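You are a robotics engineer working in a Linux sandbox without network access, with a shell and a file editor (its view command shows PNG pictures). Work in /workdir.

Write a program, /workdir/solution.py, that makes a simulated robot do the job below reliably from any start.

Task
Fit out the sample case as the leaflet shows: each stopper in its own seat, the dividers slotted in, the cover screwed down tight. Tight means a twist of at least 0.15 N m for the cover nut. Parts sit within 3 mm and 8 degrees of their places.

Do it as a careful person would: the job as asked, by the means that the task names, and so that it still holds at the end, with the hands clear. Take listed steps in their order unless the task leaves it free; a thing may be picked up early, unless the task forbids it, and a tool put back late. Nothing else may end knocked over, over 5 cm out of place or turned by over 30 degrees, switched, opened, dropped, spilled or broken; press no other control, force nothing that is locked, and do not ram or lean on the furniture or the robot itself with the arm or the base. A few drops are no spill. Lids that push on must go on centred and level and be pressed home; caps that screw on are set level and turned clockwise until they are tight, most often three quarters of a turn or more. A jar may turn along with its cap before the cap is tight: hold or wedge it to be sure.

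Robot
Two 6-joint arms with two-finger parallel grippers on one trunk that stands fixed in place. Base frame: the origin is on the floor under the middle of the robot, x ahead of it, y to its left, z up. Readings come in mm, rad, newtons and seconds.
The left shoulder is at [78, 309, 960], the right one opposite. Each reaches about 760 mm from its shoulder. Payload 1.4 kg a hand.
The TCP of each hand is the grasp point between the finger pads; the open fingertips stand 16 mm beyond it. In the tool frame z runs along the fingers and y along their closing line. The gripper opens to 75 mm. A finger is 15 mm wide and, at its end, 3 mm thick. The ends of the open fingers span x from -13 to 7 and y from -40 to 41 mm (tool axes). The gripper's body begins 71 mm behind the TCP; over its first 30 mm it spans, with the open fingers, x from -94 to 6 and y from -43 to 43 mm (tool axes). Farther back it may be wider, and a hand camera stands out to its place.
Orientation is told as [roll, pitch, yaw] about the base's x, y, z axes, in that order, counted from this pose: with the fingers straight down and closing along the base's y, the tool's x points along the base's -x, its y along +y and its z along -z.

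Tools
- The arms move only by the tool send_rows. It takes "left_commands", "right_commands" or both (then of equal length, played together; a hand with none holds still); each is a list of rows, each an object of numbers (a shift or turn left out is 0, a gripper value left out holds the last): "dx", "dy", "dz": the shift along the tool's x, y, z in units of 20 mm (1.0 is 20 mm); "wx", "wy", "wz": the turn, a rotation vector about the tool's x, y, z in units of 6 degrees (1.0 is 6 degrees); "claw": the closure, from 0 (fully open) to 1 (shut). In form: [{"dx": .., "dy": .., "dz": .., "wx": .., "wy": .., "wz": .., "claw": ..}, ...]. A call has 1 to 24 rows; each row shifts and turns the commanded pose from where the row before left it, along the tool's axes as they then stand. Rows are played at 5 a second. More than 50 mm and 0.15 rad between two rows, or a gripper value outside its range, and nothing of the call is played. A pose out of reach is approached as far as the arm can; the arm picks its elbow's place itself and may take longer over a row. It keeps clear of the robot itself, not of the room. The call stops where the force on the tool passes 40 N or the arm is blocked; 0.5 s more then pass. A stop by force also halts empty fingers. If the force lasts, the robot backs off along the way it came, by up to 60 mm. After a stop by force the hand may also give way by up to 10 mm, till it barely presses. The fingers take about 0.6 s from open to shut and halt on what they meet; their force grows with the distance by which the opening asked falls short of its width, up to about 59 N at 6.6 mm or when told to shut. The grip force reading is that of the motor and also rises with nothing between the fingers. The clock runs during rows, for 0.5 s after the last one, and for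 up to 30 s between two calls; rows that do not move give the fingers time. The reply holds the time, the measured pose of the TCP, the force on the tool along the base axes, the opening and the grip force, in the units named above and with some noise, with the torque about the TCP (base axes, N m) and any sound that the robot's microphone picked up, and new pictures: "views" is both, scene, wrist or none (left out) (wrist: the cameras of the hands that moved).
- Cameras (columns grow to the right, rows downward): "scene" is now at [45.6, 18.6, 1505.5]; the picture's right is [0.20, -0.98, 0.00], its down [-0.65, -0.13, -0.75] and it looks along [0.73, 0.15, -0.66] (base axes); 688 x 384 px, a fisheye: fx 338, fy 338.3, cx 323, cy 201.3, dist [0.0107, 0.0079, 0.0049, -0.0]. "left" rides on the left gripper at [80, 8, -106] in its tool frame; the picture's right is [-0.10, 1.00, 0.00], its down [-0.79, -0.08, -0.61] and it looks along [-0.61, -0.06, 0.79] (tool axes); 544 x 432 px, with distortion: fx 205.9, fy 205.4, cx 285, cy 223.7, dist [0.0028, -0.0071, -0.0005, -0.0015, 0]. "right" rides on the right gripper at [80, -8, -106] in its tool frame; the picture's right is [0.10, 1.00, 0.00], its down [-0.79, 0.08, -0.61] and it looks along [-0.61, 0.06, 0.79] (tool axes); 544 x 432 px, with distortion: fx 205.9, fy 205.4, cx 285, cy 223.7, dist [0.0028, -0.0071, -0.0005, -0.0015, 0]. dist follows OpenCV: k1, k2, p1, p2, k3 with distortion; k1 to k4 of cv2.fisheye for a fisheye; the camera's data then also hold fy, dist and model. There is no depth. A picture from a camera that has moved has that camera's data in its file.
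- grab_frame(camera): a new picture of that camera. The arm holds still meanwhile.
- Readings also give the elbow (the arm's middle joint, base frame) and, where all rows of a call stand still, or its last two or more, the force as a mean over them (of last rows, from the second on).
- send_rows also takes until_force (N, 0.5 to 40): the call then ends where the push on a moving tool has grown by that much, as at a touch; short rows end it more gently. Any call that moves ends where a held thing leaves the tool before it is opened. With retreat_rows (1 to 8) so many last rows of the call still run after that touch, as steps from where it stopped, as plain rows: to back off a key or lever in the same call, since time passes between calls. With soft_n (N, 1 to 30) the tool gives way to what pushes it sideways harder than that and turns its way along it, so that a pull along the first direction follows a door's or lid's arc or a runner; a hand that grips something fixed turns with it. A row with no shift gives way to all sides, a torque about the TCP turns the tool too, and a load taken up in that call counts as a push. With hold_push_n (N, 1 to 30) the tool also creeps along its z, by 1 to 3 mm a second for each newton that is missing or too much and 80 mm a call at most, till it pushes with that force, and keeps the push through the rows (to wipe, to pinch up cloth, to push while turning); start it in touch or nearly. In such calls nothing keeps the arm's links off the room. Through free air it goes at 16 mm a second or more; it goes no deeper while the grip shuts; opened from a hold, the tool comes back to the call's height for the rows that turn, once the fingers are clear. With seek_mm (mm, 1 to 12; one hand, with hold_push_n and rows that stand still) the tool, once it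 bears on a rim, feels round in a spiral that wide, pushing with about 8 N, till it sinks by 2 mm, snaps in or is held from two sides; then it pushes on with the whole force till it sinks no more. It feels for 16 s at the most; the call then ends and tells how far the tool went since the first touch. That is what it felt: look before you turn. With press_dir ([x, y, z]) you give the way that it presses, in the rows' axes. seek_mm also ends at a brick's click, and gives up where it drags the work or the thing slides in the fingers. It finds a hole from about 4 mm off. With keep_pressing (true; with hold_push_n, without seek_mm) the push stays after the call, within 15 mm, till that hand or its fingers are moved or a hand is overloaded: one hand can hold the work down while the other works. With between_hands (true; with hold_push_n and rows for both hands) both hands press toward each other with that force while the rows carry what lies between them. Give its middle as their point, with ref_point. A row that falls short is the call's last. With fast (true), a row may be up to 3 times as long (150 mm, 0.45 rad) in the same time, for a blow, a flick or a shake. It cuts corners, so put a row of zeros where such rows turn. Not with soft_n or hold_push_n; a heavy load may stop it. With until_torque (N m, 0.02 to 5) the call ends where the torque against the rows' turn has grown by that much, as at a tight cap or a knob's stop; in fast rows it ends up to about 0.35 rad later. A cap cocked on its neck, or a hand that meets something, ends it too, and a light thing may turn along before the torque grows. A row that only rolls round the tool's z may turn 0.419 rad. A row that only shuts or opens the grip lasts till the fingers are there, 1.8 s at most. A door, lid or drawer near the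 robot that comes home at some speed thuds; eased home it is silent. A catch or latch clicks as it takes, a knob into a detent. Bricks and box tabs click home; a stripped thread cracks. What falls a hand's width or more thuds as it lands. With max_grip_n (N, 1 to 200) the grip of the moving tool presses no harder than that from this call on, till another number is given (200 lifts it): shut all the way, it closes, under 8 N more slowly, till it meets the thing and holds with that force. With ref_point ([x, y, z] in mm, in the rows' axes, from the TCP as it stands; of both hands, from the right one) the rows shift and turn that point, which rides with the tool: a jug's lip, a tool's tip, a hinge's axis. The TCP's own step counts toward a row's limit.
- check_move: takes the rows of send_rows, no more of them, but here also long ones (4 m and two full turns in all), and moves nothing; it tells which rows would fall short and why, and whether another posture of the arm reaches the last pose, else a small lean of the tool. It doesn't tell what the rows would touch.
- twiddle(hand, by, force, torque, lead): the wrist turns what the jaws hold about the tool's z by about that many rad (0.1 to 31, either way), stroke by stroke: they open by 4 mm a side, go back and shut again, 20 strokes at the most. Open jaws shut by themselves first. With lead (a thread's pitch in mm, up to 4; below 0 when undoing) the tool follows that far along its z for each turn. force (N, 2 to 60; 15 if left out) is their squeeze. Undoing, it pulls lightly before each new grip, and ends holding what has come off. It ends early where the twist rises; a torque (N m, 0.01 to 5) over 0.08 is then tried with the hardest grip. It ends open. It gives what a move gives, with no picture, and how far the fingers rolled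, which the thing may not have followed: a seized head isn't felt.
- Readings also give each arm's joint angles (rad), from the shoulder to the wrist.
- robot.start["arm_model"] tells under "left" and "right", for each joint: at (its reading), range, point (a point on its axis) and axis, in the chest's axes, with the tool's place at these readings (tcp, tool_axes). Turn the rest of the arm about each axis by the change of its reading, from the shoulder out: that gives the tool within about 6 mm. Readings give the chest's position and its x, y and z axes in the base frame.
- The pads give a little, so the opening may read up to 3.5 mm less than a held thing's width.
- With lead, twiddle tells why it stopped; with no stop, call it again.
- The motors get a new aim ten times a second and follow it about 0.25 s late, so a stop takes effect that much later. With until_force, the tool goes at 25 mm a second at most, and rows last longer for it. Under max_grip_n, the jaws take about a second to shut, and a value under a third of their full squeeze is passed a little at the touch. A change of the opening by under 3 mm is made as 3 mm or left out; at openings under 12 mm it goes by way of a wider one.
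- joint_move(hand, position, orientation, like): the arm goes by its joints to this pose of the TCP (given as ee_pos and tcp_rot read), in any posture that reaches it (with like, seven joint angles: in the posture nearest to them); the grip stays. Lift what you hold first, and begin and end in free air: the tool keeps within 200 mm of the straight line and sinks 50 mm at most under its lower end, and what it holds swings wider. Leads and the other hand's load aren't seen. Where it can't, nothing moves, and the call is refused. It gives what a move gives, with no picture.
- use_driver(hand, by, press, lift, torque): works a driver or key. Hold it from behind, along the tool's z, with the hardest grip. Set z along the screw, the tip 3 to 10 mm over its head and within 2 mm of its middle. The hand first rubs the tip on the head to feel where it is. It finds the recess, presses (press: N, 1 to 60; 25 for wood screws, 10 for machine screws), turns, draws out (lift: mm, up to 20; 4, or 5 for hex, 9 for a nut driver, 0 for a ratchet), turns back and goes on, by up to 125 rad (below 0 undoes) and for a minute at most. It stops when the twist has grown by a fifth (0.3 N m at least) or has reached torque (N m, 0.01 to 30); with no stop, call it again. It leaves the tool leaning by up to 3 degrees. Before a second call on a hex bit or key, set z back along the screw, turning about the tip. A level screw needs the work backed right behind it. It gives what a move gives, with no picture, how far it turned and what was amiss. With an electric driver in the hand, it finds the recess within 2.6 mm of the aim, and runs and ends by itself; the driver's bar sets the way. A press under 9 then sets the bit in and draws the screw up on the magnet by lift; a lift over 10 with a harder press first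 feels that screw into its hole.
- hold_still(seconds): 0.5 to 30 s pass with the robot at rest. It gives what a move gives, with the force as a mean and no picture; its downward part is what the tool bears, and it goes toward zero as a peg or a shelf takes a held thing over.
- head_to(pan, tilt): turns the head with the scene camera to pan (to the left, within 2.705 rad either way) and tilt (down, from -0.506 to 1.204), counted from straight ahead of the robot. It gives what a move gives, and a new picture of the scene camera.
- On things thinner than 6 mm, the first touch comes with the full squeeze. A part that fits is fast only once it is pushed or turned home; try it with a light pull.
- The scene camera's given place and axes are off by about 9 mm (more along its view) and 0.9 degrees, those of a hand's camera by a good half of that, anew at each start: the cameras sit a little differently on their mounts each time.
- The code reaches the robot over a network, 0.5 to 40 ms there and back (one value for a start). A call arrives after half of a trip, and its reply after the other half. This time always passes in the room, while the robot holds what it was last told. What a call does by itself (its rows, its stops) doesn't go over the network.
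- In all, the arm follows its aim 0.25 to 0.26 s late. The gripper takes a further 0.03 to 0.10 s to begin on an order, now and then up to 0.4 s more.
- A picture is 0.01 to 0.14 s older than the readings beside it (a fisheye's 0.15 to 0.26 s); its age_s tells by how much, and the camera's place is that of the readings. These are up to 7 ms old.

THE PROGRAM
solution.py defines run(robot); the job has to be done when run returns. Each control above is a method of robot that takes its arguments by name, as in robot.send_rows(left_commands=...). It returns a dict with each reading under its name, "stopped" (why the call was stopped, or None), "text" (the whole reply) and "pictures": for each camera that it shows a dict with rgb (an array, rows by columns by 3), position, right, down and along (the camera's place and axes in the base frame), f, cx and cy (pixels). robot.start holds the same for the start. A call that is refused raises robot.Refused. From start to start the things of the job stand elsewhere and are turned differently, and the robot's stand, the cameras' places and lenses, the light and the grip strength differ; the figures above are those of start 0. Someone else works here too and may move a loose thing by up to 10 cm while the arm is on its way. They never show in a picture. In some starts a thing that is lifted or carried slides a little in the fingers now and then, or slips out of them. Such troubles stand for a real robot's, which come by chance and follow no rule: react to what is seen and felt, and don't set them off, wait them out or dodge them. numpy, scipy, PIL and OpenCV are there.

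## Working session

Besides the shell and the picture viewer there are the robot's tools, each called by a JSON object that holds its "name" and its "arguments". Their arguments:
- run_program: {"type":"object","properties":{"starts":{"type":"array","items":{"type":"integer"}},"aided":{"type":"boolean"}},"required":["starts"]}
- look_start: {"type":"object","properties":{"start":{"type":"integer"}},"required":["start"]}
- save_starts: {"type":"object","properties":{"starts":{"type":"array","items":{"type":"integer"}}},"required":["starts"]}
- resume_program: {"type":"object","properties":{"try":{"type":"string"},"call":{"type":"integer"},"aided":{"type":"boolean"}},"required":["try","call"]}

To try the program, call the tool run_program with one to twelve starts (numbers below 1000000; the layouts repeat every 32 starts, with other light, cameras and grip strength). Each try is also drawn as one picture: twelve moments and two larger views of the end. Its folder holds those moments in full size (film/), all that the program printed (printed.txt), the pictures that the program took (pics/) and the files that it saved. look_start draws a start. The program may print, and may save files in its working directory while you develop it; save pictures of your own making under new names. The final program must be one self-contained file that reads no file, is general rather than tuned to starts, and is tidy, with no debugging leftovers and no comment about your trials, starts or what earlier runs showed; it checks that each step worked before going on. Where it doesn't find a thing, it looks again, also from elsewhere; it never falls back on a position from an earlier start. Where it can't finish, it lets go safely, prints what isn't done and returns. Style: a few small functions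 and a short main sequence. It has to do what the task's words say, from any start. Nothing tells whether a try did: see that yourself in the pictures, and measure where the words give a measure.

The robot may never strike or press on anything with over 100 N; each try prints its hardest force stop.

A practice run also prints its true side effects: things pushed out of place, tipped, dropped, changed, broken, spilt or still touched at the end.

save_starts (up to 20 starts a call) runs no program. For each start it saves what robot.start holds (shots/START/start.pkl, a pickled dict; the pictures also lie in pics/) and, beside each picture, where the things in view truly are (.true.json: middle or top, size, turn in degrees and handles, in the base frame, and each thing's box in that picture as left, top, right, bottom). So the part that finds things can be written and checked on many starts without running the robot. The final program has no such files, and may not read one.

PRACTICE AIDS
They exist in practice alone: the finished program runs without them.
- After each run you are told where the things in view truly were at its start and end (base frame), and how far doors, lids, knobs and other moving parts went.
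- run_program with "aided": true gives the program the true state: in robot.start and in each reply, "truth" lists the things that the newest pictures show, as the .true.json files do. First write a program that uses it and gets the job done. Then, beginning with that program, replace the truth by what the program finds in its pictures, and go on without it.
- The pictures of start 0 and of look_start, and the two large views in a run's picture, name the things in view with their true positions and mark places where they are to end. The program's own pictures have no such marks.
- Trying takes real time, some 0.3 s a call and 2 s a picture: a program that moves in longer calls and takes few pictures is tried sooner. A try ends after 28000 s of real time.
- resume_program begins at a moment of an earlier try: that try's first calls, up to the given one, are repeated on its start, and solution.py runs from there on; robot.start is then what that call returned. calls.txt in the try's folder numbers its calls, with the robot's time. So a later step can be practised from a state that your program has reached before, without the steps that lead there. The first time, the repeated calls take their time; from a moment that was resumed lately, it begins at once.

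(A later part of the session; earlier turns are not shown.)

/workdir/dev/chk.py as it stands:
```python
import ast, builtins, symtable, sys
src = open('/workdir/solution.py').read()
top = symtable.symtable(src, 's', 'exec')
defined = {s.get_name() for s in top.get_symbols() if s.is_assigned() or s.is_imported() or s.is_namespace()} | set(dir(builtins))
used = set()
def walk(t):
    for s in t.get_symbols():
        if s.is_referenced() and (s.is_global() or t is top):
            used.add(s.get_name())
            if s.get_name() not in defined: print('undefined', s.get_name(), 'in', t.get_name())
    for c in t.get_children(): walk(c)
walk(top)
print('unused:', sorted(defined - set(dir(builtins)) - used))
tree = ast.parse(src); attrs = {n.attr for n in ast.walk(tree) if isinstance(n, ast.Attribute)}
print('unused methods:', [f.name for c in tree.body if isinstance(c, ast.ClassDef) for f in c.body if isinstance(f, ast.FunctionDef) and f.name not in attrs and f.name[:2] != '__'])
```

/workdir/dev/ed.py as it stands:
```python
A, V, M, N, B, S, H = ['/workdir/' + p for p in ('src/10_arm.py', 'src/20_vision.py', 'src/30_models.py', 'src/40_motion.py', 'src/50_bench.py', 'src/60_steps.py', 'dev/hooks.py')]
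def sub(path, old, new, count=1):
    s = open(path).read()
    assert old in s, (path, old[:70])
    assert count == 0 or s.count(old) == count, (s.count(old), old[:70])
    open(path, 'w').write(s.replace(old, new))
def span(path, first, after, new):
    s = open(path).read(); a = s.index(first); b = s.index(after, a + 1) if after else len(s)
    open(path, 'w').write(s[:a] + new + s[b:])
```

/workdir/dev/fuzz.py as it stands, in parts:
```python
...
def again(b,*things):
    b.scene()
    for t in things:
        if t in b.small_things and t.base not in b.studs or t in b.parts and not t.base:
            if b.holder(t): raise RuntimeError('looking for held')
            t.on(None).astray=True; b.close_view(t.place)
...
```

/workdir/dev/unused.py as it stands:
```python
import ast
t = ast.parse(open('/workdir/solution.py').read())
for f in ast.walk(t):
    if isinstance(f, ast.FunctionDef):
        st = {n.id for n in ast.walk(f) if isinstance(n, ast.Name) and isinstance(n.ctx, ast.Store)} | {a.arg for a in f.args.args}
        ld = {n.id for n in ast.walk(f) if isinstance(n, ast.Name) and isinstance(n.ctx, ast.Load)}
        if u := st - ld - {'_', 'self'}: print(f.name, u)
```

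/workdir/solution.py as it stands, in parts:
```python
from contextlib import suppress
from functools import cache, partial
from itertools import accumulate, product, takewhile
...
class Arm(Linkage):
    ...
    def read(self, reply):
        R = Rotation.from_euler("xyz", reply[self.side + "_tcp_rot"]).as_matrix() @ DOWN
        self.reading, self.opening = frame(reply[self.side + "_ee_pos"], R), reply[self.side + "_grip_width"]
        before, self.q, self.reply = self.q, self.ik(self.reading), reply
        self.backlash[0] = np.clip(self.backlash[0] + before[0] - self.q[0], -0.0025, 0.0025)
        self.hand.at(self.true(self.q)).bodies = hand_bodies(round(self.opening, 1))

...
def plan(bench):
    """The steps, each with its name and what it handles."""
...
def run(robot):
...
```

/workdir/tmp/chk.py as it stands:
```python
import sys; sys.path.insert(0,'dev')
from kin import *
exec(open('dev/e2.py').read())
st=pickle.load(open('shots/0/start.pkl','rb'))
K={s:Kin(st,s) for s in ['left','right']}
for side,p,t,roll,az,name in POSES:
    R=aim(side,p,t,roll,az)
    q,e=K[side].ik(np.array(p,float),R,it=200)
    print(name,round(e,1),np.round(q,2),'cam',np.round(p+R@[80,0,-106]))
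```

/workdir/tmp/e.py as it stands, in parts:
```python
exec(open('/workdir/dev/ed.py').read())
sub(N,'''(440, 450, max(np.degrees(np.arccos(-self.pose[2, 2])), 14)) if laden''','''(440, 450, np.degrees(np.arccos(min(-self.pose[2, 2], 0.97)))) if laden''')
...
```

```bash
cd /workdir; sed -n 330,375p src/60_steps.py | grep -v "# DEV"; sed -n 470,781p src/60_steps.py | grep -v "# DEV"
```

```text
    behind = lambda hook, height: moved(hook, (-14 * way, 0, height))
    room = lambda hook, arm: min(0.25, *(arm.room(T @ behind(hook, 60)) for T in (case.pose, goal)))
    short = lambda: way * (goal[0, 3] - case.place[0])
    hook, arm = max(product(hooks, bench.arms), key=lambda option: room(*option))
    bench.other(arm).rest()
    arm.jaws(opening)
    for _ in range(3):
        arm.travel(case.pose @ behind(hook, 50))
        if bench.observe(arm, case, 3) < 10:
            break
    arm.glide(case.pose @ behind(hook, 0))
    target = goal
    for _ in range(3):
        if short() < 6:
            break
        arm.glide(target @ hook, step=8, push=max(way, 0))
        pushed = arm.pose @ inv(hook)
        case.at(flat(*pushed[:2, 3], TABLE, heading(pushed[:3, 0])))
        bench.observe(arm, case, 5)
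        target = moved(target, (way * short(), 0, 0))
    arm.glide(case.pose @ behind(hook, 0), arm.above(case.pose @ behind(hook, 0), 60))
    if short() > 15:
        raise Trouble("the case doesn't slide")


def draw_case(bench):
    """Draws the case by its front wall to where both hands reach its studs straight down, between the tray and the cover."""
    area = grid((400, 0), (120, 160), 4, TABLE)
    edge = area[(bare_table(bench, bench.scene(), area).mean(1) > 0.5).argmax(), 0, 0]
    right, left = (put(t.pose, t.corners)[:, 1] for t in (bench.tray, bench.cover))
    bench.working_place = flat(np.clip(edge + 50, 432, 446), np.clip((right.max() + left.min()) / 2, -8, 8), TABLE)
    hooks = [tips_at((26 * np.tan(np.radians(lean)) - 64.5, 0, 20), 0, lean) for lean in range(30, 46, 3)]
    shove_case(bench, bench.working_place, -1, hooks, 75)


def return_case(bench):
    """Pushes the closed case back: first by its handle, until there is room for the hand in front of it."""
    case = bench.case
    if case.place[0] < 450:
        shove_case(bench, case.pose @ flat(472 - case.place[0], 0, 0), 1, [tips_at((-16, 0, WALL + 8), 0, 36)], 26)
    shove_case(bench, moved(case.home, (-22, 0, 0)), 1, [tips_at((-90, 0, 20), 0, lean) for lean in range(30, 46, 3)], 75)


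# ---------------------------------------------------------------- the stoppers

# ---------------------------------------------------------------- the dividers
# A divider can only be gripped squarely if its plane passes near the shoulder, so its rack is turned for that.
# Its heel is the end at the hand, its toe the other one.

def face(arm, plate):
    """Makes the plate's nearer end its heel. Tells which way along its x leads away from the arm."""
    plate.local = plate.local @ flat(0, 0, 0, 180 * (put(inv(plate.pose), arm.base)[1] > 0))
    return -np.sign(put(inv(plate.pose), arm.base)[0])


def heel_grip(plate, lean, slant=0):
    return tips_at((0, -plate.hold, 23), 90 + slant, lean)


def square_grip(bench, arm, plate, rack_pose=None):
    """A grip near the heel of a divider in its rack, or None. Its clips let it tilt a little toward the arm.
    For a pose that the rack is yet to be given, some reach is kept in hand."""
    pose = upright(plate) if rack_pose is None else rack_pose @ inv(plate.base.pose) @ upright(plate)
    away = -np.sign(put(inv(pose), arm.base)[0])
    for lean, tilt in product(range(30, 53 if rack_pose is None else 47, 2), (0, 0.06)):
        grip = frame(R=turn((0, -away * tilt * (lean > 40), 0))) @ heel_grip(plate, lean)
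        if arm.room(pose @ grip) > min(0.3, 1.45 - lean / 40) and bench.gap(pose @ grip, 18, plate.base) > 3:
            return grip
    return None


def astride(bench, arm, plate, grip, opening):
    """Lowers the open fingers to both sides of a divider."""
    bench.other(arm).rest()
    arm.jaws(opening)
    arm.travel(arm.lifted(upright(plate) @ grip, 28))
    if bench.observe(arm, plate) > 25:
        raise Trouble(f"the {plate.name} is being moved")
    arm.poise(upright(plate) @ grip, TIPS, 2, 22, tilt=3)
    arm.lower(upright(plate) @ grip, TIPS)


def swing(plate, yaw):
    """A turn of the long divider and its rack about the point that stays when its heel is moved."""
    pivot = upright(plate) @ flat(0, 40, 0)
    return pivot @ flat(0, 0, 0, yaw) @ inv(pivot)


def plan_hook(bench, arm, plate):
    """How to draw the long divider within reach with one pad behind its top edge: cost, grip, opening and shift."""
    away, pose = face(arm, plate), upright(plate)
    needed = next((yaw for yaw in range(50) if square_grip(bench, arm, plate, swing(plate, -away * yaw) @ plate.base.pose) is not None), 50)
    shift = put(swing(plate, -away * min(needed + 3, 20)) @ pose, (0, -130, 0)) - put(pose, (0, -130, 0))
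    wedge = lambda slant, lean, _: np.degrees(np.arctan(np.tan(np.radians(lean)) * np.sin(np.radians(slant))))
    others = [t for t in bench.things if t is not plate]
    ways = sorted(product(range(15, 80, 5), range(36, 61, 3), range(15, 76, 15)), key=lambda way: max(wedge(*way), 30) + 0.1 * way[2])
    for depth, (slant, lean, roll), opening in product((12, 10, 8), ways, (30, 42)):
        grip = tool((5 * away, -130, 37), 90 - away * slant, lean, away * roll) \
            @ frame((-5.5, away * opening / 2, depth / np.cos(np.radians(lean)) - 16))
        if arm.room(pose @ grip) > 0.06:
            points = put(pose @ grip, hand_points(opening))
            if min(t.gap(np.vstack([points, points + shift])) for t in others) > 7 \
                    and plate.gap(points) > 0 and plate.gap(points + 6 * away * pose[:3, 0]) > 1:
                return wedge(slant, lean, roll) + 2 * needed - 10 * depth, grip, opening, shift - 5 * away * pose[:3, 0]
    return np.inf, None, 0, None


def draw_long_rack(bench, arm):
    """Draws one end of the long divider toward the robot, until a hand can take it."""
    plate, rack = bench.long_divider, bench.long_rack
    bench.other(arm).rest()
    for _ in range(6):
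        away = face(arm, plate)
        arm.jaws(75)
        arm.travel(arm.over(put(plate.pose, (-60 * away, -60, 85)), 25))
        bench.observe(arm, plate, 6)
        rack.home = rack.pose if rack.home is None else rack.home
        if square_grip(bench, arm, plate, rack.pose) is not None:
            return
        _, grip, opening, shift = plan_hook(bench, arm, plate)
        if grip is None:
            break
        astride(bench, arm, plate, grip, opening)
        arm.glide(moved(arm.pose, shift), step=3, push=0.5)
        rack.at(swing(plate, -away * np.degrees((norm(shift) - 5) / 170)) @ rack.pose)
        arm.glide(arm.lifted(arm.pose, 35), step=6)
    raise Trouble("the long divider stays out of reach")


def turn_back(bench, rack):
    """Pushes on a clip of an empty rack until the rack is turned about as it was."""
    arm = min(bench.arms, key=lambda arm: norm(put(rack.pose, rack.clips) - arm.base, axis=1).min())
    bench.other(arm).rest()
    tips = lambda clip, way, mm: arm.over(put(rack.pose, clip + mm * way + 11 * UP), 30, 70, ahead=16)
    for _ in range(5):
        off = heading((inv(rack.pose) @ rack.home)[:3, 0])
        lever = lambda clip, way: np.sign(off) * np.cross(clip, way)[2]
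        if abs(off) < 20:
            return
        pushes = [push for push in product(rack.clips, np.vstack([np.eye(3)[:2], -np.eye(3)[:2]])) if lever(*push) > 40]
        clip, way = min(pushes, key=lambda push: norm(put(rack.pose, push[0]) - arm.base) + push[0] @ push[1])
        behind = (rack.corners[:, :2] ** 2).sum(1).max() / lever(clip, way)
        goal = lambda yaw: tips(clip, way, np.radians(yaw) * (behind + lever(clip, way)) - 13)
        yaw = next((yaw for yaw in np.arange(min(abs(off) - 11, 15), 3, -1) if arm.room(goal(yaw)) > 0.03), 0)
        if not yaw:
            break
        arm.jaws(10)
        arm.travel(arm.lifted(tips(clip, way, -28), 25))
        bench.observe(arm, rack, 3)
        arm.poise(tips(clip, way, -28), TIPS, 3, 15, tilt=4)
        arm.lower(tips(clip, way, -28), TIPS)
        back, pivot = arm.lifted(tips(clip, way, -24), 45), frame(np.sign(off) * behind * np.cross(UP, way))
        arm.glide(goal(yaw), step=4)
        rack.at(rack.pose @ pivot @ flat(0, 0, 0, np.sign(off) * yaw) @ inv(pivot))
        arm.glide(back)
        bench.observe(arm, rack, 6)
    if abs(off) > 28:
        raise Trouble(f"the {rack.name} stays turned")


def slide_rack(arm, rack, goal):
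    """Slides the short rack toward a pose, as far as the arm reaches, by the divider in the fingers."""
    hold = inv(rack.pose) @ arm.pose
    way = [rack.pose] + list(takewhile(lambda T: arm.room(T @ hold) > 0.05, (between(rack.pose, goal, k / 20) for k in range(1, 21))))
    arm.glide(*(T @ hold for T in way[::-4][::-1]), step=5)
    arm.relax()
    rack.at(way[-1])


def turn_rack(bench, arm, plate, goal):
    """Brings the short rack toward a pose, by one of its dividers. The jaws first turn it square to them."""
    rack, away = plate.base, face(arm, plate)
    forks = ((heel_grip(plate, 46, -away * slant), slant) for slant in range(0, 60, 2))
    grip, slant = next((G, slant) for G, slant in forks if arm.room(upright(plate) @ G) > 0.12 or slant == 58)
    astride(bench, arm, plate, moved(grip, (6 * away * np.sin(np.radians(slant)), 0, 2)),
            20 * np.tan(np.radians(slant)) + 18 / np.cos(np.radians(slant)))
    pivot = frame(put(plate.pose, (0, -plate.hold, 0)))
    arm.jaws(0, 30)
    rack.at(pivot @ flat(0, 0, 0, -away * slant) @ inv(pivot) @ rack.pose)
    with suppress(Trouble):
        bench.observe(arm, plate, 5)
    slide_rack(arm, rack, goal)
    arm.jaws(20)
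    arm.glide(arm.lifted(arm.pose, 45))
    view = arm.view()
    bench.observe(arm, plate, 4, view)
    bench.align(view, arm, {plate: 4 * plate.play}, sway=STEADY, widths=[1], good=plate.match)


def handy_place(bench, arm, rack, plates):
    """The pose nearest to the rack's home, clear of the other things, in which its dividers are within reach."""
    away, others = face(arm, plates[0]), [t for t in bench.things[1:] if not t.rides(rack)]
    outline = grid((0, 0), (72, 72), 8, 4).reshape(-1, 3)
    moves = [m for m in product(range(0, 84, 3), range(-30, 1, 10), range(-30, 31, 10)) if np.hypot(*m[1:]) < 33]
    for yaw, x, y in sorted(moves, key=lambda m: max(m[0], 12) + 0.12 * len(plates) * np.hypot(*m[1:])):
        pose = moved(rack.home @ flat(0, 0, 0, -away * yaw), (x, y, 0))
        if all(square_grip(bench, arm, p, moved(pose, (3 * len(plates) - 3, 0, 0))) is not None for p in plates[::-1]) \
                and min(t.gap(put(pose, outline)) for t in others) > 2:
            return pose
    raise Trouble("there is no room to turn the short rack")


def unrack(bench, plate):
    """Takes a divider out of its rack. Of the short ones the farthest comes first, and the last one slides the rack back."""
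    rack, arm, plates = plate.base, bench.right, bench.group(plate.base)[1:]
    if rack is bench.long_rack:
        arm = min(bench.arms, key=lambda arm: plan_hook(bench, arm, plate)[0])
        draw_long_rack(bench, arm)
    rack.home = rack.pose if rack.home is None else rack.home
    for each in plates:
        face(arm, each)
    for _ in range(3):
        if rack is bench.short_rack and square_grip(bench, arm, plate) is None:
            turn_rack(bench, arm, plates[0], handy_place(bench, arm, rack, plates))
    grip, homeward = square_grip(bench, arm, plate), rack is bench.short_rack and len(plates) == 1
    if grip is None:
        raise Trouble(f"the {plate.name} is out of reach")
    goal = handy_place(bench, arm, rack, plates) if homeward else None
    take(bench, arm, plate, upright(plate) @ grip, 200)
    if homeward:
        slide_rack(arm, rack, goal)
    lifted, way = arm.lifted(arm.pose, 22), -plate.pose[:3, 1] if plates[1:] else -np.eye(3)[0]
    free = takewhile(lambda T: bench.gap(T, 4, rack) > 8 and arm.room(T) > 0.05, (moved(lifted, mm * (way + UP / 9)) for mm in range(10, 141, 10)))
    arm.glide(lifted, step=4)
    arm.glide([lifted, *free][-1])


def loose_grips(plate):
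    """Hand poses from above, across a divider however it lies, each with the width that it meets and its merit."""
    best, depths = (plate.hold, (5, 13)) if abs(plate.pose[2, 2]) > 0.84 else (46, (5, 13, 37))
    for end, back in product((1, -1), (16, 46, plate.hold)):
        section, along = put(plate.pose, [(0, -end * back, z) for z in np.linspace(0, 37, 38)]), heading(end * plate.pose[:3, 1])
        low, high = section[:, 2].min(), section[:, 2].max()
        for z, slant, lean in product({max(high - depth, low - 0.5) for depth in depths}, range(-36, 37, 12), range(16, 53, 4)):
            part, skew = section[section[:, 2] > z], np.radians(abs(slant))
            width = (norm((part[0] - part[-1])[:2]) + 4) / np.cos(skew) + 15 * np.tan(skew)
            merit = (low - z) / 4 - abs(back - best) / 6 - abs(slant) / 4 - abs(lean - 34) / 8
            yield tips_at(np.r_[part.mean(0)[:2], z], along + slant, lean), width, merit


def hand_over(bench, giver, plate):
    """Holds a divider, gripped by its edges, upright for the other hand to take by its faces, if there is room for both."""
    taker, grip = bench.other(giver), heel_grip(plate, 40)
    plate.local = plate.local @ flat(0, 0, 0, 180 * (inv(plate.local)[1, 3] < 0))
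    places = [bench.case.pose @ flat(x, 0, 160, 90 - 90 * taker.sign + yaw) for x in (100, 120, 140) for yaw in (0, 10, -10, 20, -20)]
    room = lambda place, flip: min(giver.room(place @ flip @ inv(plate.local)), taker.room(place @ grip) - 0.2)
    place, flip = max(product(places, (np.eye(4), frame(2 * plate.middle, DOWN))), key=lambda way: room(*way))
    apart = giver.hand.gap(put(plate.pose @ flip @ grip, hand_points(26)))
    if room(place, flip) > 0.05 and apart > 15:
        giver.travel(place @ flip @ inv(plate.local), CLEAR + 50, step=25)
        bench.observe_held(giver, plate)
        take(bench, taker, plate, plate.pose @ flip @ grip, 200, 22)
        giver.jaws(62)
        giver.follow(np.clip(giver.line([giver.pose @ frame((0, 0, -60))], 8), LOW, HIGH))
        giver.rest()


def recover(bench, plate):
    """Gets a fallen divider back into a proper grip: it is laid flat, taken by its edges and handed over."""
    for _ in range(8):
        ways = [(bench.ease(arm, hand, width + 11, plate) + merit, arm, hand, width) for hand, width, merit in loose_grips(plate)
                for arm in bench.arms if arm.room(hand) > 0.1 and bench.gap(hand, width + 11, plate) > 0]
        if ways:
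            _, arm, hand, width = max(ways, key=lambda way: way[0])
            take(bench, arm, plate, hand, 40, 11, width)
            plate.astray = True
            arm.glide(arm.above(arm.pose, 45), step=5)
            if bench.observe_held(arm, plate) and 33 < arm.opening < 39:
                hand_over(bench, arm, plate)
            arm, plate.local = bench.holder(plate), plate.local @ flat(0, 0, 0, 180 * (inv(plate.local)[1, 3] > 0))
            _, along, up = put(inv(plate.local), (0, 0, 16))
            plate.astray = not (arm.opening < 6 and plate.pose[2, 2] > 0.95 and abs(along + plate.hold) < 12 and 18 < up < 33)
            if not plate.astray:
                return arm.jaws(0)
            set_down(bench, arm, plate, spare_places(bench, arm, plate))
        else:
            rake_free(bench, plate)
        bench.look_again(plate)
    raise Trouble(f"the {plate.name} can't be picked up")


def slot_in(bench, arm, plate, seat, helper):
    """Sets the divider's toe into its slot, pushes it to the slot's back and sweeps the heel into the other slot.
    Tells how far it stays above the floor."""
    toe, heel = ends = np.array([[0, plate.half, 0], [0, -plate.half, 0]])
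    depth = WALL - FLOOR
    sunk = lambda: depth - heights(plate, ends)
    ahead = lambda: put(inv(bench.case.pose @ seat), plate.place)[1]

    def sweep(goal, pivot, done, push=0.0):
        for aside in (0, 4, -4, 7, -7, 0):
            if done():
                return True
            carry(bench, arm, plate, goal @ tipped(pivot, 0, 0, 0, aside), step=2.5, push=push)
        return done()

    def seen_sunk():
        bench.observe(arm, bench.case)
        bench.observe_across(helper, plate)
        return sunk().min()

    for short, aside in [(2, 0), (2, 0), (4, 2), (4, -2), (6, 0), (3, 3.5), (3, -3.5), (1, 0)]:
        pose = lambda sunk, ahead, tip: seat @ tipped(toe, depth - sunk, ahead, tip) @ tipped(heel, 0, 0, 0, aside * (tip > 0))
        carry(bench, arm, plate, pose(-9, -short, 10))
        arm.lower(*aim(bench, arm, plate, pose(0.5, -short, 10), ends, 1.0, helper=helper), 4.5)
        if sweep(pose(6, -2.5 - short, 10), heel, lambda: sunk()[0] > 3) and sweep(pose(5, 3, 10), heel, lambda: ahead() > -0.7) \
                and sweep(pose(8, 3, 6), toe, lambda: sunk()[1] > 3.5, 1.2) and seen_sunk() > 2.5:
            carry(bench, arm, plate, pose(14, 0, 0), pose(depth + 3, 0, 0), step=4)
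            if (reached := seen_sunk()) > depth - 14:
                return depth - reached
    raise Trouble(f"the {plate.name} doesn't go into its slots")


def press_home(bench, arm, plate):
    if abs(press_on(bench, arm, plate, plate.pose @ tips_at((0, -12, 37), 90, 25), 3) + 1) > 3.5:
        raise Trouble(f"the {plate.name} isn't level with the case's rim")


def put_divider(bench, plate):
    if plate.base is bench.case:
        return press_home(bench, bench.right if plate.local[1, 1] > -0.5 else bench.left, plate)
    if plate.base in bench.racks:
        unrack(bench, plate)
    elif not bench.holder(plate):
        recover(bench, plate)
    arm = bench.holder(plate)
    helper = bench.other(arm)
    seat = flat(0, 0, FLOOR, 90 - 90 * arm.sign) if plate is bench.long_divider \
        else flat(0, SLOTS[::-1][bench.short_dividers.index(plate)], FLOOR, -90)
    away = -np.sign(put(inv(bench.case.pose @ seat), helper.base)[0])
    helper.rest()
    bring(bench, arm, plate, moved(seat, 60 * UP))
    helper.jaws(75)
    helper.travel(bench.case.pose @ seat @ tool(((0.85 * plate.half - 240) * away, plate.half / 2 - 40, 92), 90 - 78 * away, 28))
    proud = slot_in(bench, arm, plate, seat, helper)
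    let_go(arm, plate, bench.case, 8)
    plate.local = seat
    arm.glide(arm.above(arm.pose, 25), step=5)
    if proud > 2.5:
        press_home(bench, arm, plate)
```

```bash
cd /workdir; sed -n 249,316p src/50_bench.py | grep -v "# DEV"; grep -nE '#|"""' src/20_vision.py | grep -v "# DEV" | cut -c1-170; awk '{ if (length($0) > 135) n++ } END { print n " long lines" }' solution.py; cat dev/final.sh
```

```text
    def calibrate(self):
        """Looks at the case from many sides to learn where the hands and their cameras truly are."""
        self.sights = []
        for arm in self.arms:
            arm.jaws(40)
            eyes = []
            for x, y, z, lean, roll in POSTS:
                arm.travel(arm.over(self.case.place + [x, -y * arm.sign, z], lean, roll))
                view, case = arm.view(), self.case.pose
                sway = spread((0, 0, 8), (2, 2, 0)) / (1 + len(eyes)) ** 0.5
                if self.search(view, arm, self.case, self.case.place, 50, self.case.yaw + np.arange(-9, 10, 3), sway=sway):
                    sight = inv(self.case.pose) @ view.pose
                    fit(view, self.in_view(arm), {arm.hand: spread(6 / (1 + len(eyes)), 0.4)})
                    if arm.hand.match > GOOD:
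                        eye = inv(arm.pose) @ view.pose
                        eyes.append(np.r_[eye[:3, 3], angle(eye)])
                        arm.eye = twist(np.median(eyes, 0))
                    self.sights.append((arm, arm.q + arm.backlash, sight))
                    self.case.at(case)
                    scatter = self.adjust()
            if len(eyes) < 3 or scatter > 2:
                raise Trouble(f"the {arm.side} hand's camera doesn't see the case and the fingers steadily")
            arm.rest()

    def adjust(self):
        """Sets the joint offsets and the case's place so that they explain all sights of the case. Tells how well."""
        start = self.case.pose

        def misses(x):
            self.case.at(start @ flat(20 * x[0], 20 * x[1], 0, 3 * x[2]))
            for arm, own in zip(self.arms, x[3:].reshape(2, 12)):
                arm.offsets, arm.tip, arm.drift = own[:6] * 0.025, twist(own[6:] * spread(1.5, 0.4)), np.eye(4)
            errors = [inv(arm.true(q - arm.backlash)) @ self.case.pose @ sight @ inv(arm.eye) for arm, q, sight in self.sights]
            errors = np.array([np.r_[E[:3, 3], 250 * angle(E)] for E in errors]).ravel()
            return np.r_[errors / (1 + (errors / 4) ** 2) ** 0.25, x]

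        left = misses(least_squares(misses, np.zeros(27), ftol=1e-4).x)[:-27]
        return left.std()

    def survey(self):
        """Finds the case, calibrates all three cameras on it, and then finds the rest."""
        self.things, self.scene_pose = [self.table, self.case, *self.studs], None
        self.robot.head_to(pan=0, tilt=0.9)
        self.find(self.case, (585, 0), 160, range(-30, 31, 3), self.scene())
        self.calibrate()
        view, case = self.scene(), self.case.pose
        self.search(view, None, self.case, self.case.place, 50, self.case.yaw + np.arange(-6, 7, 3), sway=STEADY, good=0.3)
        view.pose = case @ inv(self.case.pose) @ view.pose
        self.case.at(case)
        if not self.align(view, None, {}, [self.case], spread(8, (0.7, 0.7, 1)), good=FAIR):
            raise Trouble("the case isn't to be seen")
        self.scene_pose = view.pose
        for things, *area in [([self.tray, *self.stoppers], (505, -345), 140, range(-40, 41, 4)),
                              ([self.short_rack, *self.short_dividers], (715, -310), 140, range(-60, 61, 6)),
                              ([self.long_rack, self.long_divider], (725, -20), (120, 180), range(-30, 31, 3)),
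                              ([self.cover], (625, 315), 150, range(-130, -49, 5)),
                              *(([nut], (470, 0), (110, 240), [0]) for nut in self.nuts)]:
            self.things += things
            self.find(things[0], *area, view)
        for nut, pose in zip(self.nuts, sorted((nut.pose for nut in self.nuts), key=lambda T: -T[1, 3])):
            nut.at(pose)
        self.case.home, self.cover.home = self.case.pose, self.cover.pose


POSTS = [(-60, 130, 170, 20, 0), (-20, 90, 125, 28, 0), (-30, 120, 120, 14, 95), (-40, 50, 115, 22, -95),
         (-140, 60, 120, 0, 0), (-120, 130, 115, 0, -60), (-10, 0, 115, 38, 30), (-110, -50, 120, 20, -30)]
3:# ---------------------------------------------------------------- seeing
4:# Things are unions of convex bodies. Their outlines are fitted to the colour edges of a picture.
14:    """Brightness and two hues, in which shading counts for little."""
38:        """How far each ray goes before it meets the body."""
50:    """A rigid thing. It may ride on another one, its base: a stopper on the tray, a nut in the hand."""
56:        self.spin = traits.get("axis", UP * self.round)     # the turn that doesn't show
70:        """Lets the thing ride on a base; play is the spread of its pose there, if it sits loosely."""
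79:        """The spread of a shift by that much over its base, and of a turn that moves its outline as far.
80:        A thing that has gone astray may also lie askew on something."""
85:        """The pose in which it stands on the ground with its middle over the origin, if it is turned so."""
89:        """About how near the points come to the thing; below 0 if one is inside."""
96:    """A picture, and the pose of its camera."""
103:        if picture["model"] == "fisheye":       # the head's camera is the paler one
127:        """For the ray to each point: the number of the first body met, and its distance."""
135:        """What is expected in the direction of each point."""
144:        """Points on the visible outlines of the wanted things, with what is expected at either side."""
176:        """How like the expected edge the picture is, at each whole pixel across the outline.
177:        Shade and sheen can turn an edge's brightness round, so any edge counts a little unless its hues speak against it."""
192:        """The edge near each offset, to a fraction of a pixel."""
201:    """Several pictures side by side, to be fitted as one. Its points are those of its latest outlines."""
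221:    """Near 1 where a row has a local maximum above 1."""
239:    """Moves the loose things ({thing: spread}), and sways the camera along with its hand,
240:    until the outlines of the wanted things lie on the picture's edges. Tells what share of them does."""
300:    """The step that puts most outline points on edges: tries many, then narrows down around the best."""
324:    """How like each known colour the picture is at the points, the light being judged by the table;
325:    what colour is expected there, and how well that explains the picture."""
336:    """How much better a thing, with what rides on it, explains the colours: for each pose, shifted all over the area."""
354:    """The places in an area at which a thing best explains the colours: for each, its poses with their gains, the best first."""
7 long lines
#!/bin/bash
cd /workdir; cat src/*.py | grep -v '# DEV' > solution.py; python -c "import ast;ast.parse(open('solution.py').read())" && wc -l solution.py && python dev/chk.py
```

```bash
cd /workdir; python - <<'E'
exec(open('dev/ed.py').read())
sub(A,'from contextlib import suppress\n','''"""Fits out the sample case: seats the stoppers, slots in the dividers, lays the cover on and screws its nuts tight.

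Things are found by fitting their outlines to the pictures. Each step is checked by sight or by feel; after trouble
the things are looked for anew and the step starts again. The main sequence is at the end: see plan() and run().
"""
from contextlib import suppress
''')
E
dev/final.sh; python dev/unused.py; cp -r src tmp/src_l; cp solution.py tmp/final_1.py
```

```text
2094 solution.py
unused: ['run']
unused methods: []
```

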